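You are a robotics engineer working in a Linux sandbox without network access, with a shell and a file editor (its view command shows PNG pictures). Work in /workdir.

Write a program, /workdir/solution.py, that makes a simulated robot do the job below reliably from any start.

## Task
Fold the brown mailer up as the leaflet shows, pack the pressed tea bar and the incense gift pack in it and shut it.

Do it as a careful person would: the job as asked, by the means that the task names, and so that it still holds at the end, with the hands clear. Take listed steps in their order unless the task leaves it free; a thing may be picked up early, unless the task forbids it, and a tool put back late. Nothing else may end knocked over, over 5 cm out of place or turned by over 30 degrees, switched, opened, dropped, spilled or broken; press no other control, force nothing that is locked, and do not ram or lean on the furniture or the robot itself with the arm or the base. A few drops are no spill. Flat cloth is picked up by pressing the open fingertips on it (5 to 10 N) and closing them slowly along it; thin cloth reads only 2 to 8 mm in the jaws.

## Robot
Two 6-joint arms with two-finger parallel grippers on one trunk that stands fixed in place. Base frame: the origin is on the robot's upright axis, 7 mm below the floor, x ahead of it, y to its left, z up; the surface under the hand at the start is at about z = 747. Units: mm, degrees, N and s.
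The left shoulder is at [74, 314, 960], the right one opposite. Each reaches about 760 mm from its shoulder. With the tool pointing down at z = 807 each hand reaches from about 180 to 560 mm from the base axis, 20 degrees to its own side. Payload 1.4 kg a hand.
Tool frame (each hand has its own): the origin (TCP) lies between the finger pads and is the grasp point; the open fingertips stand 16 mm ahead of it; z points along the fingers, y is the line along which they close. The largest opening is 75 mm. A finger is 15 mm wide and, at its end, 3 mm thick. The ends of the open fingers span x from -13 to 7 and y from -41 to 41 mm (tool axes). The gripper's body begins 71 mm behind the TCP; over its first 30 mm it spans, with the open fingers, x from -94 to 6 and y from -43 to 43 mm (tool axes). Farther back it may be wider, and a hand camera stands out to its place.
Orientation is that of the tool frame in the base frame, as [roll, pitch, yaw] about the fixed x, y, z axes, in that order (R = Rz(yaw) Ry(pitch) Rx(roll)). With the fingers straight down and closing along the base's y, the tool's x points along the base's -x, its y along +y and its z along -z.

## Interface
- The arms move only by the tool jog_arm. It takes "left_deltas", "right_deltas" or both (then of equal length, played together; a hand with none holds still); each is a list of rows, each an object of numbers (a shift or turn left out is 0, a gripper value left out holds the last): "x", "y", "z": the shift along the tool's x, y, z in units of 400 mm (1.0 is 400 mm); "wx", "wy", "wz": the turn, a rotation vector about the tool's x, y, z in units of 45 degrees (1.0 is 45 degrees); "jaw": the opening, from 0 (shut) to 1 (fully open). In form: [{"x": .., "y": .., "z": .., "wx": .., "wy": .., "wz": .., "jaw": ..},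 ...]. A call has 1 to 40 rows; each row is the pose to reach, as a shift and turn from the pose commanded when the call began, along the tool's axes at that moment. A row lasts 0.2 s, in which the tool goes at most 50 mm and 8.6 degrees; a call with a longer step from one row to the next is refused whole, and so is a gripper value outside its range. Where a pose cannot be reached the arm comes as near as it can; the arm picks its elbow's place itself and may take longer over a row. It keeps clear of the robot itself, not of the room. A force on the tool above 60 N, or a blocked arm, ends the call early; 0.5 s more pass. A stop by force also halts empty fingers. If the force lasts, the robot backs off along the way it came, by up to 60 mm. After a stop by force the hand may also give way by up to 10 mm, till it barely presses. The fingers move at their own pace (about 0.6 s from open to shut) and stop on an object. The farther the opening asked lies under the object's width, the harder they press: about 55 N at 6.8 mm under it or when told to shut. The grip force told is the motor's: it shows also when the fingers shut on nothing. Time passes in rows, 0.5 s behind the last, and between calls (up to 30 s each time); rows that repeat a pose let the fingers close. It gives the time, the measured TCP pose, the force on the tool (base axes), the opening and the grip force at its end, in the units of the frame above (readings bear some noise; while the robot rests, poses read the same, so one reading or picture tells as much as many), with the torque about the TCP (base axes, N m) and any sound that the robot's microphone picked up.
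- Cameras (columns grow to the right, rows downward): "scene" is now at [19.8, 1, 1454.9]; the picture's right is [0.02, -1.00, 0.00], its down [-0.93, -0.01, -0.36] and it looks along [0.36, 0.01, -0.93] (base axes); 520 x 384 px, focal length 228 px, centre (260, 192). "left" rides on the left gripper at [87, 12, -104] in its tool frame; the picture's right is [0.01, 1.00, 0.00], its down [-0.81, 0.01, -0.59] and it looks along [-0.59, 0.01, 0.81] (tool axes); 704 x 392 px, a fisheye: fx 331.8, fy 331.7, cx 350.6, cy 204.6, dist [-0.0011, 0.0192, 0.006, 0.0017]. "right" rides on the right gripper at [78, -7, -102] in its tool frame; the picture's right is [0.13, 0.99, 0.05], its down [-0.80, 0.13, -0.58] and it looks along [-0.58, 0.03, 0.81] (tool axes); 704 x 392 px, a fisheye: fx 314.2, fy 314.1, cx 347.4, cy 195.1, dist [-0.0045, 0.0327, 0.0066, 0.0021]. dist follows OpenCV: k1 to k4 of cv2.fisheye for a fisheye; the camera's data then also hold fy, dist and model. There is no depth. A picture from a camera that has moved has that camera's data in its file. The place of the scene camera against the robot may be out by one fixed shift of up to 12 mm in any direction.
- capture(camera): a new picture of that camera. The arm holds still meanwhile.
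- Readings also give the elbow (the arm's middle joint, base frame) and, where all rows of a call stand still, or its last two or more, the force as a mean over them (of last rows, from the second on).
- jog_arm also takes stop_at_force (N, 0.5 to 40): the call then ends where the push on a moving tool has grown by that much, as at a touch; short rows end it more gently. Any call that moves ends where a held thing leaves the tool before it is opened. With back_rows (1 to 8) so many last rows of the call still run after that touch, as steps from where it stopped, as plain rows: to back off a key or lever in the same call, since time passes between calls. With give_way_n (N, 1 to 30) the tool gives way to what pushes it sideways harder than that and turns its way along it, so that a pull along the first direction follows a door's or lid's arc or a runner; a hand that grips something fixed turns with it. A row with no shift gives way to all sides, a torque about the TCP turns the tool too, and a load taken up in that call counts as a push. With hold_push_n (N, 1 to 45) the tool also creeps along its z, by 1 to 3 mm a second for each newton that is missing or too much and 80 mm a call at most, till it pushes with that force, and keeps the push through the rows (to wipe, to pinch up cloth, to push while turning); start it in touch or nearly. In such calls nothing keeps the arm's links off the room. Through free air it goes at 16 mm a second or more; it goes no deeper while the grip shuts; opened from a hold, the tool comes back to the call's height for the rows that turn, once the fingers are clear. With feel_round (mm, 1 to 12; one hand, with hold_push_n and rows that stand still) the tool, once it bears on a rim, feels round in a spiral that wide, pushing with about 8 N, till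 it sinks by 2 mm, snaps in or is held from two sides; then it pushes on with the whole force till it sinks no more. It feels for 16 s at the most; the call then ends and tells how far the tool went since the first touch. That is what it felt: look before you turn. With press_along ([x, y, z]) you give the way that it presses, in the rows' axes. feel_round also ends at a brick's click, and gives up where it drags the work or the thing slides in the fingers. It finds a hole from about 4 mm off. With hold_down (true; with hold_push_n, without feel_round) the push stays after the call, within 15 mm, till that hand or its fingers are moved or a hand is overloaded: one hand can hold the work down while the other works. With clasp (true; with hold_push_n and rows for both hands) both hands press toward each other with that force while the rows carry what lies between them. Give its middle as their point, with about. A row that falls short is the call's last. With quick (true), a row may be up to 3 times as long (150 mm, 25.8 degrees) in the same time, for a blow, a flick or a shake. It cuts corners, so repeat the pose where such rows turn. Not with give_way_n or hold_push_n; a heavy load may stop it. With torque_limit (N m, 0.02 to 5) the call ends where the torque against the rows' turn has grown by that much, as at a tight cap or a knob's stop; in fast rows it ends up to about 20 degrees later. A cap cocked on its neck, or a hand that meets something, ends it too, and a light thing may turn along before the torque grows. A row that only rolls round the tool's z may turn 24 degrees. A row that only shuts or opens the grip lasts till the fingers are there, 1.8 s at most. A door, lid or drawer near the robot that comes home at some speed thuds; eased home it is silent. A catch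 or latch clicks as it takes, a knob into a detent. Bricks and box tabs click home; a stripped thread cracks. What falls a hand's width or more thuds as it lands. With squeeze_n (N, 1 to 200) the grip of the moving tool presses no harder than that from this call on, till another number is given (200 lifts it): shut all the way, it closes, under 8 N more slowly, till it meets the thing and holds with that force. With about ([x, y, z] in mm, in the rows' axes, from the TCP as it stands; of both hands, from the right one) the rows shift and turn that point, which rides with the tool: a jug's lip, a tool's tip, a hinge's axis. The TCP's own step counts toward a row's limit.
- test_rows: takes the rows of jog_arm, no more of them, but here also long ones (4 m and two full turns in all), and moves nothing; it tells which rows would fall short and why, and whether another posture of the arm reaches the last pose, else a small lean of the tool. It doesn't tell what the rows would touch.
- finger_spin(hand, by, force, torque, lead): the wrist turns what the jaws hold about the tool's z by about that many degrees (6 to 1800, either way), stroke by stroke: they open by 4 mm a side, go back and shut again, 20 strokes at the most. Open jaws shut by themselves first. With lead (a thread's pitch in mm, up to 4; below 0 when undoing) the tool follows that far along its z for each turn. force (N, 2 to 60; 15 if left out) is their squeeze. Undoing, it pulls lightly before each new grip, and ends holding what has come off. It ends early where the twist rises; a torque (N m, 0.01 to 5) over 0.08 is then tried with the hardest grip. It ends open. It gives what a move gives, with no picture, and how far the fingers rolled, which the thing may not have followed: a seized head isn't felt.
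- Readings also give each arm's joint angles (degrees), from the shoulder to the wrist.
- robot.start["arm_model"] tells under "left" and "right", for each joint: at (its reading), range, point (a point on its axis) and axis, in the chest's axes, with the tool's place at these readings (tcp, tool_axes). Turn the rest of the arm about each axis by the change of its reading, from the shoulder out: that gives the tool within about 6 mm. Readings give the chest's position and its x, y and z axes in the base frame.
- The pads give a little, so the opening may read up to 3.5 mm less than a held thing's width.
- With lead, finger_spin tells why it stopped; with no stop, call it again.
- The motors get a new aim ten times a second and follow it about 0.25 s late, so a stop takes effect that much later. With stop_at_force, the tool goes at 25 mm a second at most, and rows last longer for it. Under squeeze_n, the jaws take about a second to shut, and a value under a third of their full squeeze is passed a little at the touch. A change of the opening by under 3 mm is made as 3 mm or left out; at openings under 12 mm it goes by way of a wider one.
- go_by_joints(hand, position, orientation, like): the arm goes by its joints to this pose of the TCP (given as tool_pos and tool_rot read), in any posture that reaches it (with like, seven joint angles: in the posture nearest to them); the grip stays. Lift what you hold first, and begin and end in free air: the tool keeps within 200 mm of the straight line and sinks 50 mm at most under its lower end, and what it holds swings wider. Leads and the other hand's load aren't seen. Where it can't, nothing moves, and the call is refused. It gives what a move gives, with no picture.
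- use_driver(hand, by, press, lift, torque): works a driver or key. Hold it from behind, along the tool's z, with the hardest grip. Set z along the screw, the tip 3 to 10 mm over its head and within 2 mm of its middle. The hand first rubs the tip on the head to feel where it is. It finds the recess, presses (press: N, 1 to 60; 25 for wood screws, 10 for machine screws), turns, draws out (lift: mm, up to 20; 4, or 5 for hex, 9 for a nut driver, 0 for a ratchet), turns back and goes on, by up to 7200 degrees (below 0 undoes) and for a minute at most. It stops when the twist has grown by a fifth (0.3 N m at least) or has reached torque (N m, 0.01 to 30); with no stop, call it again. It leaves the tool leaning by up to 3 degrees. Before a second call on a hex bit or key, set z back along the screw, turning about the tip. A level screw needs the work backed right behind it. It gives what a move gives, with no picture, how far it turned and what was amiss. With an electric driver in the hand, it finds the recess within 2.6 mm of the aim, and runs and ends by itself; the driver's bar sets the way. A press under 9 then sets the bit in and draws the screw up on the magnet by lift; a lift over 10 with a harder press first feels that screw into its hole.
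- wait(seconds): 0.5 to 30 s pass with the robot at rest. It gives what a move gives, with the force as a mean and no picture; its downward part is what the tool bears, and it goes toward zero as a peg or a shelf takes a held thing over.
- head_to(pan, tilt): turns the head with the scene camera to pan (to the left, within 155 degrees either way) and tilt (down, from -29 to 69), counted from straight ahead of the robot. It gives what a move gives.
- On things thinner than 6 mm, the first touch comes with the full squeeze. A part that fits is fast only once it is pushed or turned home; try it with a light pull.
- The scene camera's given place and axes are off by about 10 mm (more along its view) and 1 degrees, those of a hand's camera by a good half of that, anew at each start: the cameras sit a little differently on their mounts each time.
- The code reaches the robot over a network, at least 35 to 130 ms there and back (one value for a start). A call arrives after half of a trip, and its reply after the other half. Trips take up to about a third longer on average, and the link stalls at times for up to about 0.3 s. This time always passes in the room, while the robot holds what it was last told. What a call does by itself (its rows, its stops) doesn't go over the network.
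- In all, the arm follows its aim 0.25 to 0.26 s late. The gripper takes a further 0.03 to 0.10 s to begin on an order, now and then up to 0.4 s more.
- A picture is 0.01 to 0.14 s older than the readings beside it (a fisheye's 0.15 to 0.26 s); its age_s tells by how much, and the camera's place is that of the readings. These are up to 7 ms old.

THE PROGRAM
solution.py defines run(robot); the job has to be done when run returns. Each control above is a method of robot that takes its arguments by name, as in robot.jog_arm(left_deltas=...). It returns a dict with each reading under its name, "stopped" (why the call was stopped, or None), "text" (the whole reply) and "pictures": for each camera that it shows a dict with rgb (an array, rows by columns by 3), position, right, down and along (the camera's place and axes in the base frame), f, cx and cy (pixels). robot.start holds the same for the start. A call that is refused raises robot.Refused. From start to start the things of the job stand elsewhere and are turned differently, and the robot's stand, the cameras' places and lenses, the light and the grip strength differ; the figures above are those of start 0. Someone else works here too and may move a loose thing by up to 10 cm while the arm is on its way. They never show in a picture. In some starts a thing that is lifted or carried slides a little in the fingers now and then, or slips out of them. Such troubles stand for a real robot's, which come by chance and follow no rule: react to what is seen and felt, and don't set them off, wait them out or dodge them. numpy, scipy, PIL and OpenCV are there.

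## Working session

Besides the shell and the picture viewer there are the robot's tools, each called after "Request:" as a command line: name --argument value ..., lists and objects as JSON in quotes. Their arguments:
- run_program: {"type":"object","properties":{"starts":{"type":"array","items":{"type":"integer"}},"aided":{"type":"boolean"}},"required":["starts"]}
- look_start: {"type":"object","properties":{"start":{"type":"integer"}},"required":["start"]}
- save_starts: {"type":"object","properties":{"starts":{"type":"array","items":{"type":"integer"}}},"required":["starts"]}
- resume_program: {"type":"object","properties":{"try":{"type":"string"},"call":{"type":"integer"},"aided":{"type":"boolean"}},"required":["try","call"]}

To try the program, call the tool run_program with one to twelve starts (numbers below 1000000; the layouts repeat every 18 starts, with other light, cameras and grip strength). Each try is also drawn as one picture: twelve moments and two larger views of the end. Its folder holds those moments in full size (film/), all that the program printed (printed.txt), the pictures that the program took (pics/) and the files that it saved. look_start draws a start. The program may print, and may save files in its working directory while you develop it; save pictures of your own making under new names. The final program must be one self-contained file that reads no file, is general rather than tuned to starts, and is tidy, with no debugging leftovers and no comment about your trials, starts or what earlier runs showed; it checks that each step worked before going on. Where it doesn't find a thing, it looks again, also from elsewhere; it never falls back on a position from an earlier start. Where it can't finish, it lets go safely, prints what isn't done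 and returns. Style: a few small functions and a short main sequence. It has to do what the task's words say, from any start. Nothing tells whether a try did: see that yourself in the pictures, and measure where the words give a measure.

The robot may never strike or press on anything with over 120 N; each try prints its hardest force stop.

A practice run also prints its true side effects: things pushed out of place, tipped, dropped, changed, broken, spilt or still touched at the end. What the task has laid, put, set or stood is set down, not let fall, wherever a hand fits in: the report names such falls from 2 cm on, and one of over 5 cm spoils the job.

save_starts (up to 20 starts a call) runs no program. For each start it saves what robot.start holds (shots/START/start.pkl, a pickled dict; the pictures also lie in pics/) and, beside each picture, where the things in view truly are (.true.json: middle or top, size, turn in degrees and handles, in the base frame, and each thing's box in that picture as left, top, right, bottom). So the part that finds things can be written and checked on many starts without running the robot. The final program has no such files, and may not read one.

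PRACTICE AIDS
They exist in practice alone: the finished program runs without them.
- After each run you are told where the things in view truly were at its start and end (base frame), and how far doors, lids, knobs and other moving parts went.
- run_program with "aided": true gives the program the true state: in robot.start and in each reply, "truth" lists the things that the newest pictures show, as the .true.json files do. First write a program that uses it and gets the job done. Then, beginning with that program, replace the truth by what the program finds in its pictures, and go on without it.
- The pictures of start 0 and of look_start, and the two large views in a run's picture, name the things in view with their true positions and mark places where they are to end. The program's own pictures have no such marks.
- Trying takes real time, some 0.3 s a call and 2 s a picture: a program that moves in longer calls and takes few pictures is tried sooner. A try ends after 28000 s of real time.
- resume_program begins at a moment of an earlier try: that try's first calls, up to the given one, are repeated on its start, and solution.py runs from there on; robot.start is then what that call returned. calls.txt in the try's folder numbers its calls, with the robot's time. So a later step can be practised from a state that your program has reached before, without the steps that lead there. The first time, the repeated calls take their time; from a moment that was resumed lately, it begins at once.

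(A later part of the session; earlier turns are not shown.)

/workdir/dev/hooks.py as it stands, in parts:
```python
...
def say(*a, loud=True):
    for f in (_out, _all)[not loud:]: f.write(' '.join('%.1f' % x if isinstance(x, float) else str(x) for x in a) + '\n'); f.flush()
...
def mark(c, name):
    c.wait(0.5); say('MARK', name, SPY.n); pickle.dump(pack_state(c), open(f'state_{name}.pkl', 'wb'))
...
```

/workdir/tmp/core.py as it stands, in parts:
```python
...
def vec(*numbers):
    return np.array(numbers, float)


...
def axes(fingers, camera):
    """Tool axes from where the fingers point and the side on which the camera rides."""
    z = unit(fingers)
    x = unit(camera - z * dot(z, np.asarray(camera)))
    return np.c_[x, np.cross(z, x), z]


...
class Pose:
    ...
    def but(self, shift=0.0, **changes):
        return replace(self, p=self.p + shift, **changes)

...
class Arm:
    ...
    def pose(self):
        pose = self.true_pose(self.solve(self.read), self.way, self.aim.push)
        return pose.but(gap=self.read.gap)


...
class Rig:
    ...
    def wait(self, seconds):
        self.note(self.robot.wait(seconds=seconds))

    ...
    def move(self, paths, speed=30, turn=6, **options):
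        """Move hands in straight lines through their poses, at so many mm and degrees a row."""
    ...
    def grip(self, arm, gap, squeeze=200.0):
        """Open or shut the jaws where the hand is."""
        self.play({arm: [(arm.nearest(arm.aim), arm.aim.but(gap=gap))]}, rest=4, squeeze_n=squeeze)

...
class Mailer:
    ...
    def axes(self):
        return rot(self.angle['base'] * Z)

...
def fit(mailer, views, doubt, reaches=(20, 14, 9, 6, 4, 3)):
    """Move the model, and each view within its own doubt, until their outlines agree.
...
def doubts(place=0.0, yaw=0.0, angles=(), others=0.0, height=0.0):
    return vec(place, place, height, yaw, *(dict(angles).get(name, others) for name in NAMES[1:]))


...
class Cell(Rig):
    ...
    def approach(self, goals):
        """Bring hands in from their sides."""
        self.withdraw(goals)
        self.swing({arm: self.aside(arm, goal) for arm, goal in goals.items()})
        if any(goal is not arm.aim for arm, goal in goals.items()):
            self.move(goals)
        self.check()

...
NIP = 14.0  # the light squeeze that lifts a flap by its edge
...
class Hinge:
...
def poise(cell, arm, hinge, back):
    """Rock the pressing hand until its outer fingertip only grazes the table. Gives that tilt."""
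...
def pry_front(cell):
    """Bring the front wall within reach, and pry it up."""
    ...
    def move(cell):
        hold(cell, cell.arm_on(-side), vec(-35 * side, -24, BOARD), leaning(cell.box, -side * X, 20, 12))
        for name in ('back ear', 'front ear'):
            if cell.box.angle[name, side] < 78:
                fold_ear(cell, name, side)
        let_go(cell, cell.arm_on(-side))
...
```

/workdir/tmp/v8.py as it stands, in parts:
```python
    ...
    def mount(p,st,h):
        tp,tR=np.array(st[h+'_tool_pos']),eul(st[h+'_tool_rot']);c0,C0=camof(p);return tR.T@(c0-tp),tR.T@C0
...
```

```bash
cd /workdir && cat dev/hooks.py; ls runs | tail -12; ./oo 059 | head -70; cat tmp/ed.py
```

```text
# ---------------------------------------------------------------- DEV HOOKS
import pickle, base64, zlib, traceback, time, builtins, sys, types
np.set_printoptions(precision=1, suppress=True, linewidth=200)
_out = open('out.txt', 'w')
_all = open('all.txt', 'w')
def say(*a, loud=True):
    for f in (_out, _all)[not loud:]: f.write(' '.join('%.1f' % x if isinstance(x, float) else str(x) for x in a) + '\n'); f.flush()
TN = {'front wall': 'front', 'back wall': 'back', 'lid': 'lid', 'tuck flap': 'tuck'}
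for _s, _k in (('left', -1), ('right', 1)):
    for _a, _b in (('front ear', 'front ear'), ('back ear', 'back ear'), ('outer wall', 'outer'), ('wall top', 'top'), ('inner wall', 'inner'), ('lid wing', 'wing')): TN[_s + ' ' + _a] = (_b, _k)
def sn(n): return {'front': 'F', 'back': 'B', 'lid': 'Lid', 'tuck': 'Tk', 'base': 'yaw'}[n] if isinstance(n, str) else 'LR'[n[1] > 0] + ''.join(w[0] for w in n[0].split())
def angs(a): return ' '.join('%s=%.0f' % (sn(n), a[n]) for n in NAMES if n in a and abs(a[n]) > 1.5)
class Spy:
    def __init__(s, robot):
        s.r = robot; s.n = 0; s.start = robot.start; s.Refused = robot.Refused; s.T = {}; s.A = {}; s.pics = []; s.c = None; s.verbose = 0; s.shown = {}; s.take(robot.start)
    def take(s, r):
        new = {}
        for t in r.get('truth', []):
            s.T[t['name']] = t
            if 'now' in t: new[TN[t['name'][13:]]] = t['now']
        m = s.T.get('brown mailer')
        for wall, end in (('front', -1), ('back', 1)):
            for t in r.get('truth', []):
                if wall not in new and t['name'].endswith(wall + ' ear') and m and m['tilt'] < 1:
                    ax = np.array(t['axis']) @ rot(m['yaw'] * Z); ax = ax * (1 if ax[2] > 0 else -1)
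                    if ax[2] > .2: new[wall] = atan2d(ax[2], end * ax[1])
        s.A |= new
        m = s.T.get('brown mailer')
        if m: new['M'] = (int(m['centre'][0]), int(m['centre'][1]), int(m['centre'][2]), int(m['yaw']), m['tilt'])
        for k, n in (('T', TEA), ('I', INCENSE)):
            if n in s.T: t = s.T[n]; new[k] = (*map(round, t['centre']), round(t['yaw']), t.get('tilt'))
        ch = {k: v for k, v in new.items() if (v != s.shown.get(k) if k in ('M', 'T', 'I') else abs(v - s.shown.get(k, 0)) > .7)}
        s.shown |= ch
        return ' '.join('%s%s' % (k, v) if k in ('M', 'T', 'I') else ('%s=%.1f' if k[0] in ('top', 'inner') else '%s=%.0f') % (sn(k), v) for k, v in ch.items())
    def __getattr__(s, name):
        def call(**kw):
            r = getattr(s.r, name)(**kw); s.n += 1; tr = s.take(r)
            if name == 'capture': s.pics.append((s.n, kw['camera'], r['pictures'][kw['camera']]))
            ex = [l for l in r['text'].split('\n') if not l.startswith(('left_', 'right_', 'left joints', 'right joints', 'chest', 'head', 'clock', 'stops so'))] if name != 'capture' else []
            if ex or name != 'capture' or tr:
                o = []
                if s.c and s.c.box and name == 'jog_arm':
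                    s.c.note(r); b = s.c.box
                    for a in s.c.arms:
                        if a.name + '_deltas' in kw: o.append('%s%s F%s g%.1f/%.0f' % (a.name[0], (a.pose.p - b.origin) @ b.axes, (np.array(r[a.name + '_force']) @ b.axes).round().astype(int), a.read.gap, r[a.name+'_gripper_force']))
                say(s.n, *o, '|', tr, *ex, loud=bool(ex or s.verbose))
            return r
        return call
FITS = []
_fit = fit
def fit(mailer, views, doubt, *a):
    before = (mailer.origin.copy(), dict(mailer.angle)); vs = [(v.lens, v.eye, v.axes, v.pivot, v.doubt, np.packbits(v.hidden), v.raw) for v in views]
    r = _fit(mailer, views, doubt, *a)
    FITS.append(dict(n=SPY.n, before=before, after=(mailer.origin.copy(), dict(mailer.angle)), views=vs, poses=[(v.eye, v.axes) for v in views], doubt=doubt, args=a, truth=dict(SPY.A), T=SPY.T.get('brown mailer'), result=r))
    return r
_vi = View.__init__
def _init(s, p): _vi(s, p); s.raw = p['rgb']
View.__init__ = _init
def pack_state(c):
    P = lambda p: None if p is None else (p.p, p.R, p.gap, p.push)
    d = {k: v for k, v in c.__dict__.items() if k not in ('robot', 'left', 'right', 'arms', 'reply', 'box', 'surveys', 'table')}
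    return dict(d=d, table=c.table and (c.table.to_edge.clip(0,250).astype(np.uint8), (c.table.to_leaflet/2).clip(0,250).astype(np.uint8), c.table.outline), box=c.box and (c.box.origin, c.box.angle), surveys=[(p, [(a.name, q, w, P(s)) for a, q, w, s in S]) for p, S in c.surveys], A=SPY.A, T=SPY.T,
                arms=[(a.errors, a.way, a.mount, P(a.aim), P(a.command), a.adrift) for a in c.arms], n=SPY.n)
def mark(c, name):
    c.wait(0.5); say('MARK', name, SPY.n); pickle.dump(pack_state(c), open(f'state_{name}.pkl', 'wb'))
def restore(c):
    s = pickle.loads(zlib.decompress(base64.b64decode(STATE))); c.__dict__ |= s['d']; SPY.n += s['n']; SPY.A = s['A'] | SPY.A; SPY.T = s['T'] | SPY.T
    c.head = (*c.head, None)[:3]
    c.box = Mailer(s['box'][0], 0); c.box.angle = s['box'][1]
    if s.get('table'): c.table = Table.__new__(Table); c.table.to_edge, c.table.to_leaflet, c.table.outline = s['table'][0].astype(np.float32), 2 * s['table'][1].astype(np.float32), s['table'][2]
    c.surveys = [(p, [(getattr(c, a), q, w, Pose(*x)) for a, q, w, x in S]) for p, S in s['surveys']]
    for a, (e, w, m, aim, cmd, ad) in zip(c.arms, s['arms']): a.errors, a.way, a.mount, a.aim, a.command, a.adrift = e, w, m, Pose(*aim), Pose(*cmd), ad
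def snap(c, *cams):
    for k in cams: c.robot.capture(camera={'s': 'scene', 'l': 'left', 'r': 'right'}[k]); say('  pic', len(SPY.pics) - 1, k, loud=False)
def run(robot):
    global SPY
    SPY = Spy(robot); c = SPY.c = Cell(SPY)
    try:
        if STATE: restore(c)
        trial(c)
    except Exception: say(traceback.format_exc())
    finally:
        say('END', SPY.n, '| true', angs(SPY.A)); pickle.dump((SPY.pics, FITS, LOOKS), open('log.pkl', 'wb'))
def report(c):
    m = SPY.T.get('brown mailer'); b = c.box
    if not m: return say('  look', SPY.n, 'pics', len(SPY.pics) - 3, b.quality, b.origin[:2], angs(b.angle))
    d = {n: b.angle[n] - SPY.A[n] for n in SPY.A if abs(b.angle[n] - SPY.A[n]) > 4}
    new = {n: a for n, a in SPY.A.items() if abs(a - LAST.get(n, 0)) > 1.5}; LAST.update(new)
    say('  look', SPY.n, 'pics', len(SPY.pics) - 3, b.quality, b.origin[:2], '%.0f' % b.angle['base'], 'err', b.origin[:2] - m['centre'][:2], '%.1f' % wrap(b.angle['base'] - m['yaw']), angs(d), '| true', angs(new))
LAST = {}; LOOKS = []
_look = Cell.look
def look(c, expected=()):
    v, SPY.verbose = SPY.verbose, 0
    try: _look(c, expected); report(c)
    finally: SPY.verbose = v
Cell.look = look
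_est = estimate
def estimate(views, mailer, expected, turns):
    rec = dict(n=SPY.n, before=(mailer.origin.copy(), dict(mailer.angle)), expected=expected, turns=turns, views=[(v.lens, v.eye, v.axes, v.pivot, v.doubt, np.packbits(v.hidden), v.raw, np.packbits(v.on_table)) for v in views], truth=dict(SPY.A), T=SPY.T.get('brown mailer'))
    r = _est(views, mailer, expected, turns); rec['after'] = r and (r.origin.copy(), dict(r.angle)); LOOKS.append(rec)
    if not r: say('  NO ESTIMATE', SPY.n, len(SPY.pics) - 3)
    return r
_miss = missing
def missing(view, mailer):
    r = _miss(view, mailer)
    if r > 250 and sys._getframe(1).f_code.co_name == 'check': say('  MISSING', SPY.n, round(r), 'pic', len(SPY.pics) - 1)
    return r
LOUD = set()
def _wrap(name):
    f = globals()[name]
    def g(c, *a, **k):
        if name in LOUD or name in TOP: say('>', name, *[getattr(x, 'name', x) for x in a if isinstance(x, (int, str, Arm))], '@%d' % SPY.n)
        v = SPY.verbose; SPY.verbose = v or name in LOUD
        try: return f(c, *a, **k)
        finally: SPY.verbose = v
    globals()[name] = g
TOP = 'sink_tabs raise_side raise_front overfold_front raise_back overfold_back fold_ear bend_side roll_side press_ears press_home lay_in put_aside draw_near fold_wing fold_tuck shut_lid'.split()
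for _n in TOP + ['pry', 'hold', 'carry']: _wrap(_n)
def steps(c, a=0, b=99):
    for name, step in STEPS[a:b]:
        say('==', name, 't', c.reply['clock']); step(c)
        if name == 'find the blank':
            m = SPY.T.get('brown mailer'); say('cal', m and c.box.origin - m['centre'], [len(s) for _, s in c.surveys], np.sqrt((c.misses[22:].reshape(-1, 6) ** 2).mean(0))); mark(c, 'cal')
        if name == 'make room for it': mark(c, 'room')
055_start4
055_start6
055_start8
056_start1
056_start11
056_start15
056_start2
056_start3
056_start5
057_start15
058_start15
059_start15
Mon Jan 4 22:57:09 UTC 2027
#### /workdir/runs/059_start15
shove right [190. -51. 0.] [0. 1. 0.] 95 -23.1
 look 85 p1 (836, [0, 0, 0]) [334.9 -22.7] -75 err [-9.1 -0.7] 0.5 |
shove left [-224. -30. 0.] [1. -0. 0.] 95 -5.9
 look 95 p5 (881, [0, 0, 9]) [377.9 -118.2] -72 err [-9.1 -0.2] 0.5 |
pry right [75. -54. 1.5] [-1. 0. 0.] 28.7
> pry right 2 @97 98 r[172.9 -118. 80. ] F[1 3 0] g75.1/0 |
99 r[74.8 -84.7 73.6] F[0 -2 0] g75.1/0 |
101 r[73.3 -85.5 2.4] F[2 -1 8] g75.1/0 |
102 r[74.6 -95.4 -4.8] F[-1 9 29] g74.2/0 |
 poise 0.0 0.9 -1.3
 poise 0.0 0.9 -1.3
103 r[71.6 -91.5 -4.1] F[0 3 27] g74.2/0 |
 poise 0.4 0.4 -0.8
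104 r[71.9 -91.9 -4.2] F[0 -1 28] g75.1/0 |
 poise 0.8 0.1 -0.6
105 r[72.8 -85.6 -3.6] F[0 -3 30] g66.1/1 | M(386, -119, 749, -72, 0)
106 r[72.3 -89. -3.7] F[0 -4 30] g63.5/12 | M(385, -119, 749, -72, 0)
107 r[76.6 -59.3 4.6] F[-1 2 24] g0.0/42 | M(387, -120, 749, -71, 0)
108 r[76.7 -60.1 4.8] F[1 1 25] g5.2/0 |
109 r[72.9 -84. 30.3] F[-1 2 -1] g6.1/0 | M(385, -121, 749, -72, 0)
110 r[75. -81.5 76.3] F[0 0 -1] g74.8/0 |
 look 115 p9 (811, [0, 0, 0]) [375.5 -121.8] -72 err [-9.5 -0.8] 0.3 |
pry right [75. -54. 1.5] [-1. 0. 0.] 27.2
> pry right 2 @117 118 r[172. -115.9 79.7] F[1 1 0] g74.8/0 |
119 r[75.9 -81.8 71.3] F[-1 -2 1] g74.8/0 |
121 r[74.6 -85.1 2.5] F[2 1 9] g74.8/0 |
122 r[76.6 -95.1 -4.6] F[-1 8 27] g74.2/0 |
 poise 0.0 0.9 -1.2
 poise 0.0 0.9 -1.2
123 r[73.5 -91.7 -3.8] F[-1 2 26] g75.1/1 |
 poise 0.4 0.2 -0.7
124 r[73.5 -85.8 -3.7] F[1 -4 30] g66.4/0 | M(383, -122, 749, -72, 0)
125 r[72.9 -89.5 -3.8] F[0 -3 29] g63.8/12 |
126 r[76.1 -56.3 4.7] F[0 1 23] g0.0/9 | M(387, -122, 749, -72, 0)
127 r[76.7 -56.1 4.9] F[-1 1 25] g5.2/0 |
128 r[71.3 -86.5 31.6] F[-1 0 -1] g6.1/0 | M(378, -124, 749, -73, 0)
129 r[76.8 -83.4 75.9] F[0 1 -1] g74.8/0 |
 look 134 p13 (830, [0, 0, 0]) [369.6 -124.7] -73 err [-8.4 -0.7] 0.3 |
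pry right [75. -54. 1.5] [-1. 0. 0.] 21.5
> pry right 2 @136 137 r[174.4 -114.6 81. ] F[1 1 0] g74.8/0 |
138 r[74. -82.6 73.8] F[0 -2 0] g74.8/0 |
140 r[73.6 -86.6 2.4] F[2 -1 8] g74.5/0 |
141 r[74.1 -96.6 -4.2] F[1 7 30] g73.7/0 |
 poise 0.0 0.9 -1.2
 poise 0.0 0.9 -1.2
142 r[71.4 -93.1 -3.5] F[0 0 26] g74.8/1 |
 poise 0.4 0.1 -0.6
143 r[73.6 -85.1 -3.1] F[0 -4 31] g65.8/0 | M(377, -125, 749, -73, 0)
144 r[73.1 -89.9 -3.7] F[0 -3 30] g62.9/11 |
145 r[75.3 -57.2 5. ] F[0 2 26] g0.0/0 | M(381, -125, 749, -73, 0)
146 r[75.4 -57. 4.8] F[0 1 26] g5.2/0 |
147 r[72.6 -81.4 31.7] F[1 1 0] g6.1/0 | M(379, -126, 749, -73, 0)
148 r[74.8 -85.6 75.9] F[0 0 -1] g75.1/0 |
 look 153 p17 (824, [0, 0, 0]) [369.8 -126.6] -73 err [-9.2 -0.6] 0.3 |
pry right [75. -54. 1.5] [-1. 0. 0.] 21.8
> pry right 2 @155 156 r[174.5 -114.4 79.7] F[2 2 -2] g75.1/0 |
157 r[77.2 -82.9 74.7] F[0 -2 0] g75.1/0 |
159 r[74.5 -83.9 2.5] F[3 -1 11] g75.1/0 |
160 r[76.9 -93.8 -3.6] F[0 8 27] g74.2/0 |
 poise 0.0 0.9 -1.7
 poise 0.0 0.9 -1.7
161 r[74.1 -90. -3.5] F[-1 7 26] g74.2/0 |
 poise 0.4 0.7 -1.0
162 r[73.6 -89.9 -3.5] F[0 4 24] g74.2/0 |
 poise 0.8 0.5 -0.9
163 r[72.9 -90. -3.8] F[0 0 26] g75.1/0 |
 poise 1.2 0.0 -0.6
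164 r[74.8 -82.6 -2.7] F[0 -4 28] g66.7/1 | M(378, -127, 749, -73, 0)
V='src/4_vision.py'; C='src/5_cell.py'; M='src/6_moves.py'; G='src/7_goods.py'; J='src/8_job.py'; A='src/2_arm.py'; B='src/3_mailer.py'; H='dev/hooks.py'
def sub(f,a,b,n=1):
    s=open(f).read(); assert s.count(a)>=1,(f,a)
    if n==1: assert s.count(a)==1,(f,a,s.count(a))
    open(f,'w').write(s.replace(a,b))
def between(f,a,b,new):
    s=open(f).read(); i=s.index(a); j=s.index(b,i+1) if b else len(s)
    open(f,'w').write(s[:i]+new+s[j:])
```

```bash
cd /workdir && cat src/3_mailer.py src/4_vision.py
```

```text
# ---------------------------------------------------------------- the mailer

BOARD = 3.0
MIDDLE, RADIUS = vec(0, 42, 0), 242.0  # the circle round the flat blank


def mirrored(half):
    return half + [(-u, v) for u, v in half[::-1]]


def cutting_pattern():
    """For each panel: its parent, a point on its crease, the way it extends, and its outline."""
    ear = [(94.9, 57.5), (140, 57.5), (144, 61), (144, 96.5), (119, 110), (94.9, 111.5)]
    panels = {
        'base': (None, (0, 0), (0, 1), mirrored([(98.4, -54), (98.4, 54)])),
        'front': ('base', (0, -54), (0, -1),
                  mirrored([(4, -103.8), (8.7, -108), (10, -113), (94.9, -113), (94.9, -54)])),
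        'back': ('base', (0, 54), (0, 1), mirrored([(94.9, 54), (94.9, 113)])),
        'lid': ('back', (0, 113), (0, 1), mirrored([(86.8, 113), (86.8, 217.6)])),
        'tuck': ('lid', (0, 217.6), (0, 1),
                 mirrored([(82.3, 217.6), (82.3, 252), (79.7, 261), (73, 268), (64, 271)])),
    }
    for side in (1, -1):
        for name, parent, u, outline in (
                ('front ear', 'front', 94.9, [(u, -v) for u, v in ear[::-1]]),
                ('back ear', 'back', 94.9, ear),
                ('outer', 'base', 98.4, [(98.4, -55.5), (157.3, -55.5), (157.3, 55.5), (98.4, 55.5)]),
                ('top', ('outer', side), 157.3, [(157.3, -52), (164.2, -52), (164.2, 52), (157.3, 52)]),
                ('inner', ('top', side), 164.2,
                 [(164.2, -52), (221, -48.5), (221, -39), (224, -37), (224, -20), (221, -18), (221, 18),
                  (224, 20), (224, 37), (221, 39), (221, 48.5), (164.2, 52)]),
                ('wing', 'lid', 86.8,
                 [(86.8, 116), (100, 119.5), (112, 129), (124.5, 143), (137, 162), (137, 195), (86.8, 212)])):
            panels[name, side] = (parent, (side * u, 0), (side, 0),
                                  [(side * a, b) for a, b in outline[::side]])
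    return panels


PANELS = cutting_pattern()
NAMES = list(PANELS)


def panel_map():
    """A picture of the flat blank, two pixels to the millimetre, that holds each panel's number."""
    picture = np.full((1200, 1200), 255, np.uint8)
    for number, (_, _, _, outline) in enumerate(PANELS.values()):
        cv2.fillPoly(picture, [np.round(2 * vec(*outline) + 600).astype(np.int32)], number)
    return picture


def rim_samples(step=4.0):
    """Points along all rims and creases, with their directions and their panels' numbers."""
    found = []
    for number, (_, _, _, outline) in enumerate(PANELS.values()):
        corners = np.c_[outline, np.full(len(outline), BOARD / 2)]
        for a, b in zip(corners, np.roll(corners, -1, 0)):
            count = int(norm(b - a) / step)
            found += [(a + (b - a) * (k + 0.5) / count, unit(b - a), number) for k in range(count)]
    return [np.array(column) for column in zip(*found)]


def carries(crease, panel):
    return panel is not None and (panel == crease or carries(crease, PANELS[panel][0]))


PANEL_MAP = panel_map()
RIM, RIM_WAY, RIM_PANEL = rim_samples()
CARRIED = np.array([[carries(crease, panel) for crease in NAMES] for panel in NAMES])


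class Mailer:
    """Where the mailer is and how far each crease is folded; the angle of 'base' is its yaw."""

    def __init__(self, origin, yaw):
        self.origin = vec(*origin)
        self.angle = dict.fromkeys(NAMES, 0.0) | {'base': yaw}

    def folded(self, angles=()):
        other = Mailer(self.origin, 0)
        other.angle = self.angle | dict(angles)
        return other

    @property
    def axes(self):
        return rot(self.angle['base'] * Z)

    @property
    def near(self):
        """The one of its own axes that points toward the robot."""
        return rot(-90 * round(self.angle['base'] / 90) * Z) @ -X

    def placed(self, middle, yaw):
        """The same mailer with the middle of its blank elsewhere."""
        other = self.folded({'base': yaw})
        other.origin = vec(*middle[:2], self.origin[2]) - other.axes @ MIDDLE
        return other

    def at(self, u, v, z):
        return self.origin + self.axes @ vec(u, v, z)

    def frames(self):
        """For each panel the turn and shift that take points of the flat blank into the room."""
        frames = {'base': (self.axes, self.origin)}
        for name, (parent, crease, way, _) in list(PANELS.items())[1:]:
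            turn, shift = frames[parent]
            pivot, fold = vec(*crease, BOARD / 2), rot(self.angle[name] * vec(way[1], -way[0], 0))
            frames[name] = turn @ fold, shift + turn @ (pivot - fold @ pivot)
        return frames

    def on(self, panel, u, v, z=BOARD / 2):
        """Where a point of the flat blank is now, in the mailer's axes."""
        turn, shift = self.frames()[panel]
        return self.axes.T @ (shift + turn @ vec(u, v, z) - self.origin)

    def hand(self, point, tool, gap=0.0, push=(0, 0, 0), finger=None):
        """A pose given in the mailer's axes. With finger, it places the tip that lies that way."""
        aside = 0 if finger is None else np.sign(dot(tool[:, 1], finger)) * gap / 2
        pose = Pose(self.at(*(point - aside * tool[:, 1])), self.axes @ tool, gap)
        return pose.pushing(self.axes @ vec(*push), self.at(*point))

    def depth(self, eye, rays):
        """How far along each ray the card is met first (infinite for none)."""
        nearest = np.full(rays.shape[:-1], np.inf)
        for number, (turn, shift) in enumerate(self.frames().values()):
            start, way = (eye - shift) @ turn, rays @ turn
            for face in (0, BOARD):
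                far = (face - start[2]) / (way[..., 2] + 1e-9)
                cell = (2 * (start[:2] + far[..., None] * way[..., :2]) + 600.5).clip(0, 1199).astype(int)
                met = (PANEL_MAP[cell[..., 1], cell[..., 0]] == number) & (far > 0)
                nearest = np.where(met, np.minimum(nearest, far), nearest)
        return nearest

    def outline(self):
        turns, shifts = (np.array(column)[RIM_PANEL] for column in zip(*self.frames().values()))
        return shifts + np.einsum('nij,nj->ni', turns, RIM)

    def rims(self):
        """The rim points in the room: places, directions, panel normals, and motion per unknown."""
        turns, shifts = map(np.array, zip(*self.frames().values()))
        creases = np.array([(*panel[1], BOARD / 2) for panel in PANELS.values()])
        spindles = np.array([Z] + [(way[1], -way[0], 0) for _, _, way, _ in list(PANELS.values())[1:]])
        pivots = shifts + np.einsum('nij,nj->ni', turns, creases)
        spindles = np.radians(np.einsum('nij,nj->ni', turns, spindles))
        turns, points = turns[RIM_PANEL], self.outline()
        by_angle = np.cross(spindles, points[:, None] - pivots) * CARRIED[RIM_PANEL][..., None]
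        motion = np.concatenate([np.tile(np.eye(3), (len(points), 1, 1)), by_angle], 1)
        return points, np.einsum('nij,nj->ni', turns, RIM_WAY), turns[:, :, 2], motion


# ---------------------------------------------------------------- pictures

# The outline of a finger as its camera sees it, from the middle of its tip's inner edge.
FINGER = vec((-55.9, 2.1, -60), (-6.3, -0.5, -2), (5.8, 0, -0.3), (7, 2.5, -0.8),
             (7.8, 6.8, -29.2), (9.1, 23.2, -71.8))
TEA, INCENSE = 'pressed tea bar', 'incense gift pack'
THICK = 17.0  # of either carton
CELL = 4  # mm to a cell of the maps of the table
GROUND = np.dstack(np.meshgrid(np.arange(-200, 1040, CELL), np.arange(-900, 900, CELL)))


def sample(image, pixels):
    """The image's values at an array of (column, row)."""
    pixels = np.atleast_2d(pixels).astype(np.float32)
    grid = pixels.reshape(len(pixels), -1, 2)
    values = cv2.remap(image, grid, None, cv2.INTER_CUBIC, borderMode=cv2.BORDER_REPLICATE)
    return values.reshape(pixels.shape[:-1] + image.shape[2:])


def block(*spans):
    return vec(*itertools.product(*spans))


def filled(shape, outline):
    """The mask that the mailer's panels cover, from the pixels of their rim points."""
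    mask = np.zeros(shape, np.uint8)
    for panel in np.split(np.round(4 * outline).astype(np.int32), np.flatnonzero(np.diff(RIM_PANEL)) + 1):
        cv2.fillPoly(mask, [panel], 1, shift=2)
    return mask


def patches(mask):
    return cv2.findContours(mask, cv2.RETR_EXTERNAL, cv2.CHAIN_APPROX_NONE)[0]


def distance_to(mask):
    return CELL * cv2.distanceTransform((mask == 0).astype(np.uint8), cv2.DIST_L2, 0).clip(0, 999)


def at_place(ground_map, points):
    """What a map of the table holds under points."""
    return sample(ground_map, (points[..., :2] - GROUND[0, 0]) / CELL)


def hand_parts(pose):
    """The fingers, body and camera of a hand, each as the corners of a convex piece."""
    finger = np.r_[block((-7, 7), (0, 3), (0,)), block((-70, 9), (0, 26), (-72, -84))]
    parts = [(finger + Y * pose.gap / 2) * (1, side, 1) for side in (1, -1)]
    parts += [block((-94, 9), (-45, 45), (-78, -125)), block((-78, -10), (-34, 34), (-125, -225))]
    parts += [block((0, 105), (-22, 22), (-105, -150))]
    return [pose.p + part @ pose.R.T for part in parts]


def arm_parts(arm, pose):
    """The upper arm, the forearm, the wrist and the motor that stands out from the wrist."""
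    joints, spindles, _, _ = arm.chain(arm.solve(pose))
    motor = [joints[4] + arm.side * spindles[4] * out for out in (55, 85)]
    forearm = [*joints[2:4], joints[2] + 60 * np.cross(unit(joints[3] - joints[2]), spindles[2])]
    ball = unit(block(*[(-1, 0, 1)] * 3))
    return [np.vstack([point + size * ball for point in points])
            for points, size in ((joints[1:3], 42), (forearm, 42), (joints[3:5], 33), (motor, 33))]


class View:
    """A picture, with the best knowledge of where it was taken from."""

    def __init__(self, picture):
        self.lens = {key: value for key, value in picture.items() if key != 'rgb'}
        self.eye = vec(*picture['position'])
        self.axes = np.c_[picture['right'], picture['down'], picture['along']]
        self.rgb = cv2.GaussianBlur(picture['rgb'].astype(np.float32), (0, 0), 0.7) + 6
        red, green, blue = cv2.split(np.log(self.rgb))
        self.warmth = red - blue
        self.tint = {TEA: green - np.maximum(red, blue), INCENSE: np.minimum(red, blue) - green}
        self.hidden = (self.rgb.max(2) < 14).astype(np.uint8)
        self.hidden[[0, -1]] = self.hidden[:, [0, -1]] = 1
        self.on_table = np.ones_like(self.hidden)
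        self.pivot, self.doubt, self.tones = self.eye, np.zeros(6), None

    def project(self, points):
        lens, local = self.lens, (points - self.eye) @ self.axes
        off = norm(local[..., :2]) + 1e-9
        angle = np.arctan2(off, local[..., 2])
        if 'dist' in lens:
            angle = np.minimum(angle, 1.8)
            radius = angle * np.polyval([*lens['dist'][::-1], 1], angle ** 2)
        else:
            radius = np.tan(np.minimum(angle, 1.5))
        focal = vec(lens['f'], lens.get('fy', lens['f']))
        return local[..., :2] * (radius / off)[..., None] * focal + (lens['cx'], lens['cy'])

    def across(self, points, ways, outward):
        """Edges in the picture: their pixels, their normals, and pixels per mm outward."""
        pixels = self.project(points)
        normals = unit(self.project(points + 0.1 * ways) - pixels)[:, ::-1] * (1, -1)
        scale = dot(normals, self.project(points + 0.1 * outward) - pixels) / 0.1
        return pixels, normals * np.sign(scale)[:, None], abs(scale)

    def hide(self, corners):
        """Mark what a convex piece of the robot covers."""
        points = (corners[:, None] + corners[None]).reshape(-1, 3) / 2
        points = points[unit(points - self.eye) @ self.axes[:, 2] > 0]
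        if len(points) > 2:
            cv2.fillConvexPoly(self.hidden, cv2.convexHull(self.project(points).astype(np.int32)), 1)

    def shows(self, pixels, margin=4):
        grown = cv2.dilate(self.hidden, np.ones((2 * margin + 1,) * 2))
        return sample(grown.astype(np.float32), pixels) < 0.5

    def from_above(self, image, height, grid=GROUND):
        """The image laid out on a level plane, and which of that the view shows."""
        pixels = self.project(np.dstack([grid, np.full(grid.shape[:2], height)]))
        return sample(image, pixels), self.shows(pixels, 1)

    def shadow(self, points, height):
        """Where the rays through points meet a level plane."""
        rays = points - self.eye
        return self.eye[:2] + rays[:, :2] * (height - self.eye[2]) / rays[:, 2:]

    def nudge(self, change):
        turn = rot(change[3:])
        self.eye = self.pivot + change[:3] + turn @ (self.eye - self.pivot)
        self.axes, self.pivot = turn @ self.axes, self.pivot + change[:3]

    def tones_around(self, place):
        """The warmth of the table and that of the card."""
        around = self.project(place + block(range(-260, 261, 10), range(-260, 261, 10), (0,)))
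        seen = sample(self.warmth, around[self.shows(around, 8)].reshape(-1, 2).tolist() + [(0, 0)])
        cold, warm = np.percentile(seen, (5, 97))
        for _ in range(3):
            middle = (cold + warm) / 2
            cold, warm = np.median(seen[seen <= middle]), np.percentile(seen[seen >= middle], 70)
        return cold, warm

    def learn_colours(self, mailer):
        """Scale the picture's warmth so that the table reads 0 and the card 1."""
        cold, warm = self.tones = self.tones or self.tones_around(mailer.origin)
        self.card = ((self.warmth - cold) / max(warm - cold, 0.5)).astype(np.float32)
        self.card[np.maximum(*self.tint.values()) > 0.14] = 0.6
        self.vote = (4 * (self.card - 0.6)).clip(-1, np.float32(0.7) * self.on_table) * (self.hidden == 0)


def match_rims(view, mailer, rims, reach):
    """Find the card's outline against the table near where the model has it.

    Gives the numbers of the rim points found, their outward directions, the pixels per mm
    that way, and by how many pixels each has to move outward.
    """
    points, ways, normals, _ = rims
    rays = unit(points - view.eye)
    outward = unit(np.cross(ways, rays))
    outward *= np.sign(dot(outward, np.cross(ways, normals)))[:, None]
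    points = points + normals * BOARD / 2 * np.sign(dot(normals, outward))[:, None]
    pixels, across, scale = view.across(points, ways, outward)
    beyond = points + outward * np.maximum(vec(1, 4)[:, None], vec(1, 3.5)[:, None] / (scale + 0.01))[..., None]
    free = np.isinf(mailer.depth(view.eye, unit(beyond - view.eye))).all(0)
    chosen = np.flatnonzero(free & view.shows(pixels))
    if not len(chosen):
        return chosen, outward[chosen], scale[chosen], scale[chosen]
    offsets = np.arange(-reach - 3, reach + 3.01, 0.25)
    lines = pixels[chosen, None] + across[chosen, None] * offsets[:, None]
    card = sample(view.card, lines)
    brown = sample(view.rgb[..., 0] - np.float32(np.exp(view.tones[0])) * view.rgb[..., 2], lines)
    drop = (brown[:, 8:-16] - brown[:, 16:-8]) * (card[:, :-24] > 0.7) * (abs(card[:, 24:]) < 0.25)
    drop *= view.shows(lines[:, 12:-12], 2) * (1 - 0.5 * abs(offsets[12:-12]) / reach)
    found = drop.max(1) > 4
    chosen = chosen[found]
    return chosen, outward[chosen], scale[chosen], offsets[12:-12][drop[found].argmax(1)]


def fit(mailer, views, doubt, reaches=(20, 14, 9, 6, 4, 3)):
    """Move the model, and each view within its own doubt, until their outlines agree.

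    doubt holds how far the origin and the angles may be off. Gives the number of rim points
    that agree, and the doubt that is left.
    """
    doubts = np.concatenate([doubt] + [view.doubt for view in views])
    moved = np.zeros(len(doubts))
    for view in views:
        view.learn_colours(mailer)
    for reach in reaches:
        rims, rows, misses, widths = mailer.rims(), [], [], []
        for k, view in enumerate(views):
            near = reach if 'dist' in view.lens else max(reach / 3, 1.5)
            chosen, outward, scale, miss = match_rims(view, mailer, rims, near)
            row = np.zeros((len(chosen), len(doubts)))
            row[:, :len(doubt)] = np.einsum('nij,nj->ni', rims[3][chosen], outward)
            lever = np.radians(np.cross(rims[0][chosen] - view.pivot, outward))
            row[:, len(doubt) + 6 * k:][:, :6] = -np.c_[outward, lever]
            rows.append(row * scale[:, None] * doubts)
            misses.append(miss)
            widths.append(np.full(len(miss), near / 4))
        rows, misses, widths = np.vstack(rows), np.concatenate(misses), np.concatenate(widths)
        step = np.zeros(len(doubts))
        for _ in range(8):
            weights = 0.3 / (widths ** 2 + (rows @ step - misses) ** 2)
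            system = rows.T @ (rows * weights[:, None]) + np.eye(len(doubts))
            step = np.linalg.solve(system, rows.T @ (weights * misses) - moved)
        moved += step
        change = step * doubts
        mailer.origin = mailer.origin + change[:3]
        mailer.angle = {name: mailer.angle[name] + by for name, by in zip(NAMES, change[3:])}
        for view, by in zip(views, change[len(doubt):].reshape(-1, 6)):
            view.nudge(by)
    left = np.sqrt(np.diag(np.linalg.inv(system))) * doubts
    return int((abs(rows @ step - misses) < 1.5 * widths).sum()), left[:len(doubt)]


def doubts(place=0.0, yaw=0.0, angles=(), others=0.0, height=0.0):
    return vec(place, place, height, yaw, *(dict(angles).get(name, others) for name in NAMES[1:]))


def search_place(view, mailer, turns):
    """Search the head's picture for the mailer as it is folded. Gives a score and the mailer."""
    half, height, found = 90, mailer.origin[2], []
    view.learn_colours(mailer)
    votes = np.prod(view.from_above(view.vote, height), 0, np.float32)
    places = GROUND[half:-half, half:-half]
    unlikely = np.minimum(norm(places - mailer.origin[:2]) / 400, 0.03)
    for turn in turns:
        other = mailer.folded({'base': wrap(mailer.angle['base'] + turn)})
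        shadow = view.shadow(other.outline(), height) - other.origin[:2]
        inside = filled((2 * half + 1,) * 2, shadow / CELL + half).astype(np.float32)
        ring = cv2.dilate(inside, np.ones((11, 11))) - inside
        shape = (inside / inside.sum() - ring / ring.sum()) / 1.7
        scores = cv2.matchTemplate(votes, shape, cv2.TM_CCORR) - unlikely - min(abs(turn) / 400, 0.02)
        other.origin[:2] = places.reshape(-1, 2)[scores.argmax()]
        found.append((scores.max(), other))
    return max(found, key=lambda each: each[0])


def search_folds(views, mailer, expected):
    """Fold the model so that it covers the card in the views best, favouring what is expected."""
    scales = [(norm(view.eye - mailer.origin) / view.lens['f']) ** 2 for view in views]

    def worth(other):
        outline = other.outline()
        covered = sum(scale * (view.vote * filled(view.vote.shape, view.project(outline))).sum()
                      for view, scale in zip(views, scales))
        return covered - 5 * sum(min(abs(other.angle[name] - angle), 60) for name, angle in expected.items())
    for view in views:
        view.learn_colours(mailer)
    mailer = max((mailer.folded({name: share * angle + (1 - share) * mailer.angle[name]
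                                 for name, angle in expected.items()}) for share in np.linspace(0, 1, 7)), key=worth)
    for name in expected:
        angles = [mailer.angle[name], *range(-7, 141, 7)]
        mailer = max((mailer.folded({name: angle}) for angle in angles), key=worth)
    return mailer


def missing(view, mailer):
    """The area (mm2) in which the view shows the table where the model has card."""
    view.learn_colours(mailer)
    scale = norm(view.eye - mailer.origin) / view.lens['f']
    inside = cv2.erode(filled(view.card.shape, view.project(mailer.outline())), np.ones((1 + 2 * round(6 / scale),) * 2))
    return scale ** 2 * np.sum(inside & (view.card < 0.25) & (view.hidden == 0))


def estimate(views, mailer, expected, turns):
    """The mailer as the head's and the hands' views show it, or None where they don't agree."""
    _, found = max((search_place(views[0], mailer.folded(folds), turns) for folds in ({}, expected)),
                   key=lambda each: each[0])
    expected = {name: mailer.angle[name] for name in ('lid', 'tuck')} | expected
    guesses, results = [mailer], []
    if norm(found.origin - mailer.origin) > 9 or abs(wrap(found.angle['base'] - mailer.angle['base'])) > 3:
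        guesses.append(found.folded(mailer.angle | {'base': found.angle['base']}))
    for guess in guesses:
        for reaches in ((30, 20, 14, 9, 6), (14, 9, 6, 4, 3)):
            guess = search_folds(views, guess, expected)
            count, _ = fit(guess, views, doubts(8, 3, others=4), reaches)
        results.append((count, guess))
    count, best = max(results, key=lambda each: each[0])
    best.quality = count, [round(missing(view, best)) for view in views]  #DEV
    return best if count > 200 and missing(views[0], best) < 2500 else None


@dataclass(frozen=True)
class Good:
    """A small carton: the middle of its underside, and the way and sizes in which it lies."""
    middle: np.ndarray
    way: np.ndarray
    length: float
    width: float


def find_good(view, name, table):
    """Find a carton by its colour; its footprint lies within its shadows on two planes."""
    tint = view.tint[name] * (view.hidden == 0)
    coarse, shown = view.from_above(tint, table + THICK)
    coarse = cv2.GaussianBlur(coarse.clip(0) * shown, (0, 0), 1.5) * (abs(GROUND - (430, 0)) < (330, 750)).all(2)
    if coarse.max() < 0.14:
        return None
    grid = GROUND.reshape(-1, 2)[coarse.argmax()] + np.dstack(np.meshgrid(*[np.arange(-140, 141)] * 2))
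    fine, shown = view.from_above(tint, table + THICK, grid)
    mask = cv2.morphologyEx(((fine > 0.55 * coarse.max()) & shown).astype(np.uint8), cv2.MORPH_OPEN, np.ones((2, 2)))
    labels = cv2.connectedComponents(cv2.dilate(mask, np.ones((11, 11))))[1]
    points = grid[(labels == labels[140, 140]) & (mask > 0)]
    if len(points) < 500:
        return None
    top = cv2.convexHull(points.astype(np.float32))[:, 0]
    bottom = view.shadow(np.c_[top, np.full(len(top), table + THICK)], table).astype(np.float32)
    area, common = cv2.intersectConvexConvex(top, bottom)
    if not 600 < area < 7500:
        return None
    middle, sizes, yaw = cv2.minAreaRect(common)
    return Good(vec(*middle, table), rot((yaw + 90 * (sizes[1] > sizes[0])) * Z) @ X, max(sizes), min(sizes))


def footprint(*mailers):
    """A map of how far each place lies from the card."""
    return distance_to(sum(filled(GROUND.shape[:2], (mailer.outline()[:, :2] - GROUND[0, 0]) / CELL)
                           for mailer in mailers))


class Table:
    """The free table top: its outline, and maps of the distances to its edge and to the leaflet."""

    def __init__(self, view, mailer):
        view.learn_colours(mailer)
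        height, apart = mailer.origin[2], footprint(mailer)
        (card, shown), (light, _) = (view.from_above(image, height) for image in (view.card, view.rgb.min(2)))
        bare = distance_to(distance_to(~shown | (abs(card) > 0.24)) > 6) <= 6
        _, labels, sizes, _ = cv2.connectedComponentsWithStats(np.uint8(bare | (apart < 16)))
        hull = cv2.convexHull(np.argwhere((bare & (labels == 1 + sizes[1:, 4].argmax())).T))
        top = cv2.fillConvexPoly(np.zeros(bare.shape, np.uint8), hull, 1)
        pale = shown & ~bare & (apart > 12) & (GROUND[..., 0] > 400) & (light > 1.3 * np.median(light[apart == 0]))
        pale = cv2.morphologyEx(np.uint8(pale), cv2.MORPH_CLOSE, np.ones((3, 3)))
        leaflet = cv2.fillPoly(0 * pale, [patch for patch in patches(pale) if cv2.contourArea(patch) > 400], 1)
        self.to_edge, self.to_leaflet = distance_to(top == 0), distance_to(leaflet)
        outline = GROUND[0, 0] + CELL * max(patches(top & (self.to_leaflet > 8)), key=cv2.contourArea)[:, 0]
        self.outline = np.c_[outline, np.full(len(outline), height)]

    def place_near(self, ideal, *needs):
        """The place nearest to the ideal one that best meets needs of (distance map, distance)."""
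        short = sum((least - distances).clip(0) for distances, least in needs)
        return GROUND.reshape(-1, 2)[(norm(GROUND - ideal) + 3 * short).argmin()].astype(float)


def find_mount(view, gap):
    """Correct a hand camera's place in its tool's axes, from the outline of the open fingers."""
    points, ways = [], []
    for side in (1, -1):
        corners = (FINGER + Y * gap / 2) * (1, side, 1)
        for a, b, count in zip(corners, corners[1:], (12, 3, 2, 8, 10)):
            points += list(np.linspace(a, b, count + 2)[1:-1])
            ways += [side * unit(b - a)] * count
    points, ways = np.array(points), np.array(ways)
    outward = unit(np.cross(ways, points - view.eye))
    light = view.rgb.max(2)
    shifts = block(*[np.arange(-19.2, 19.3, 1.6)] * 3)
    pixels, across = view.project(points - shifts[:, None]), view.across(points, ways, outward)[1]
    smooth = cv2.GaussianBlur(np.log(light + 14), (0, 0), 1.5)
    scores = np.tanh(4 * (sample(smooth, pixels + 3 * across) - sample(smooth, pixels - 3 * across)))
    eye, turn, change = view.eye, view.axes, np.r_[shifts[scores.mean(1).argmax()], 0, 0, 0]

    def misses(change, goals=0.0):
        view.eye, view.axes = eye + change[:3], turn @ rot(change[3:])
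        return np.r_[dot(view.project(points) - goals, across) / 0.4, change / vec(5, 5, 5, 0.4, 0.4, 0.4)]
    for reach in (5, 3, 2):
        misses(change)
        offsets = np.arange(-reach - 1, reach + 1.01, 0.125)
        lines = view.project(points)[:, None] + across[:, None] * offsets[:, None]
        values = sample(light, lines)
        goals = lines[np.arange(len(lines)), 8 + (values[:, 16:] - values[:, :-16]).argmax(1)]
        change = least_squares(misses, change, args=(goals,), loss='cauchy', f_scale=reach).x
    return eye + change[:3], turn @ rot(change[3:])
```

```bash
cd /workdir && cat > dev/t17.py <<'EOF'
def seen(c, arm, tag):
    c.wait(0.5)
    view = c.view(arm); view.pivot, view.doubt = arm.pose.p, vec(8, 8, 8, 3, 3, 3)
    n = fit(c.box, [view], doubts(), (45, 30, 20, 12, 8, 5, 3, 3))[0]
    tool = view.axes @ arm.mount[1].T; tip = (view.eye - tool @ arm.mount[0] - c.box.origin) @ c.box.axes; R = c.box.axes.T @ tool
    est = arm.pose; Re = c.box.axes.T @ est.R; pe = (est.p - c.box.origin) @ c.box.axes
    say('SEEN', tag, 'pic', len(SPY.pics) - 1, n, 'tips', tip + R[:, 1] * est.gap / 2, tip - R[:, 1] * est.gap / 2, 'z', R[:, 2] * 57.3, '| est', pe + Re[:, 1] * est.gap / 2, pe - Re[:, 1] * est.gap / 2, Re[:, 2] * 57.3)
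def pry(cell, arm, hinge, most=30, strokes=1):
    SPY.verbose = 1
    span, wide = hinge.spanning, hinge.length
    cell.approach({arm: span(back=67 - wide, up=75)})
    mark(cell, 'above')
    cell.move({arm: [span(back=67 - wide, up=up) for up in (12,)]}, speed=10); seen(cell, arm, 'above')
    cell.move({arm: [span(back=67 - wide, up=up) for up in (0,)]}, speed=10); seen(cell, arm, 'land')
    level = poise(cell, arm, hinge, 67 - wide); seen(cell, arm, 'poise')
    cell.move({arm: span(level, wide + 7, 6, press=28, edge=(4, -4))}, speed=2); seen(cell, arm, 'closer')
    cell.grip(arm, 0, NIP); seen(cell, arm, 'nip')
    for tilt, press, edge in ((2, 32, (5, 1)), (4, 32, (5, 1)), (7, 32, (5, 1)), (15, 32, (5, 2))):
        cell.move({arm: span(tilt, wide + 6, press=press, edge=edge).but(gap=0)}, turn=2.5, rest=3); seen(cell, arm, 'tilt%d' % tilt)
        if arm.read.gap < 30: break
    cell.move({arm: [arm.aim.but(up * Z, push=np.zeros(6)) for up in (0, 60)]}, speed=6)
def trial(c):
    pry_front(c)
EOF
./mk t17 056_start15 room
```

```text
resume 056_start15 75
```

Request:
resume_program --try "056_start15" --call 75 --aided true

```text
start 15: the program ran to its end; ended at 207 s after 54 calls; force stops 0; side effects: none; picture: runs/060_start15/film.png
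truly, at the start (base frame, mm): brown mailer middle [311.0, -31.0, 749.0], turned -88.0 degrees; pressed tea bar middle [225.0, 351.0, 756.0], turned -180.0 degrees; brown mailer inside top [315.0, -31.0, 750.0], turned -88.0 degrees; incense gift pack middle [577.0, -173.0, 756.0], turned 33.0 degrees; brown mailer left inner wall middle [303.0, 162.0, 749.0], turned to 0.0 degrees (shut 90.0, open 0.0); brown mailer left wall top middle [304.0, 130.0, 749.0], turned to 0.0 degrees (shut 90.0, open 0.0); brown mailer left outer wall middle [306.0, 97.0, 749.0], turned to -0.0 degrees (shut 90.0, open 0.0); brown mailer left back ear middle [388.0, 91.0, 749.0], turned to 0.0 degrees (shut 90.0, open 0.0); brown mailer left front ear middle [224.0, 84.0, 749.0], turned to -0.0 degrees (shut 90.0, open 0.0); brown mailer left lid wing middle [472.0, 84.0, 749.0], turned to 0.0 degrees (shut 90.0, open 0.0); brown mailer right inner wall middle [318.0, -224.0, 749.0], turned to 0.0 degrees (shut 90.0, open 0.0); brown mailer back wall middle [394.0, -28.0, 749.0], turned to -0.0 degrees (shut 90.0, open 0.0); brown mailer lid middle [476.0, -24.0, 749.0], turned to -0.0 degrees (shut 90.0, open 0.0); brown mailer right wall top middle [317.0, -192.0, 749.0], turned to 0.0 degrees (shut 90.0, open 0.0); brown mailer front wall middle [228.0, -34.0, 749.0], turned to 0.0 degrees (shut 90.0, open 0.0); brown mailer right outer wall middle [316.0, -159.0, 749.0], turned to -0.0 degrees (shut 90.0, open 0.0)
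truly, at the end (base frame, mm): brown mailer middle [360.0, -21.0, 749.0], turned -65.0 degrees; pressed tea bar middle [225.0, 351.0, 756.0], turned -180.0 degrees; brown mailer inside top [363.0, -19.0, 751.0], turned -65.0 degrees; incense gift pack middle [397.0, -410.0, 756.0], turned 0.0 degrees; brown mailer front wall middle [284.0, -56.0, 749.0], turned to 0.3 degrees (shut 90.0, open 0.0); brown mailer right front ear middle [336.0, -163.0, 749.0], turned to 0.0 degrees (shut 90.0, open 0.0); brown mailer right outer wall middle [414.0, -136.0, 749.0], turned to 0.1 degrees (shut 90.0, open 0.0); brown mailer right wall top middle [428.0, -166.0, 749.0], turned to -0.0 degrees (shut 90.0, open 0.0); brown mailer left front ear middle [235.0, 51.0, 749.0], turned to 0.0 degrees (shut 90.0, open 0.0); brown mailer back wall middle [435.0, 15.0, 749.0], turned to -0.0 degrees (shut 90.0, open 0.0); brown mailer left outer wall middle [305.0, 95.0, 749.0], turned to 0.1 degrees (shut 90.0, open 0.0); brown mailer right back ear middle [485.0, -93.0, 749.0], turned to 0.0 degrees (shut 90.0, open 0.0); brown mailer right inner wall middle [442.0, -195.0, 749.0], turned to 0.0 degrees (shut 90.0, open 0.0); brown mailer left wall top middle [291.0, 125.0, 749.0], turned to -0.0 degrees (shut 90.0, open 0.0); brown mailer left back ear middle [383.0, 122.0, 749.0], turned to 0.0 degrees (shut 90.0, open 0.0); brown mailer lid middle [509.0, 50.0, 749.0], turned to -0.0 degrees (shut 90.0, open 0.0)
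truly, parts that move: brown mailer left inner wall turns from 90 (shut) to 0 (open) degrees: 0 at the start, 0 to 0 on the way, -0 at the end; brown mailer left wall top turns from 90 (shut) to 0 (open) degrees: 0 at the start, 0 to 0 on the way, -0 at the end; brown mailer left outer wall turns from 90 (shut) to 0 (open) degrees: -0 at the start, -0 to 0.1 on the way, 0.1 at the end; brown mailer left back ear turns from 90 (shut) to 0 (open) degrees: 0 at the start, 0 to 0 on the way, 0 at the end; brown mailer left front ear turns from 90 (shut) to 0 (open) degrees: -0 at the start, -0 to -0 on the way, 0 at the end; brown mailer left lid wing turns from 90 (shut) to 0 (open) degrees: 0 at the start, 0 to 0 on the way, 0 at the end; brown mailer right inner wall turns from 90 (shut) to 0 (open) degrees: 0 at the start, 0 to 0 on the way, 0 at the end; brown mailer back wall turns from 90 (shut) to 0 (open) degrees: -0 at the start, -0 to -0 on the way, -0 at the end
```

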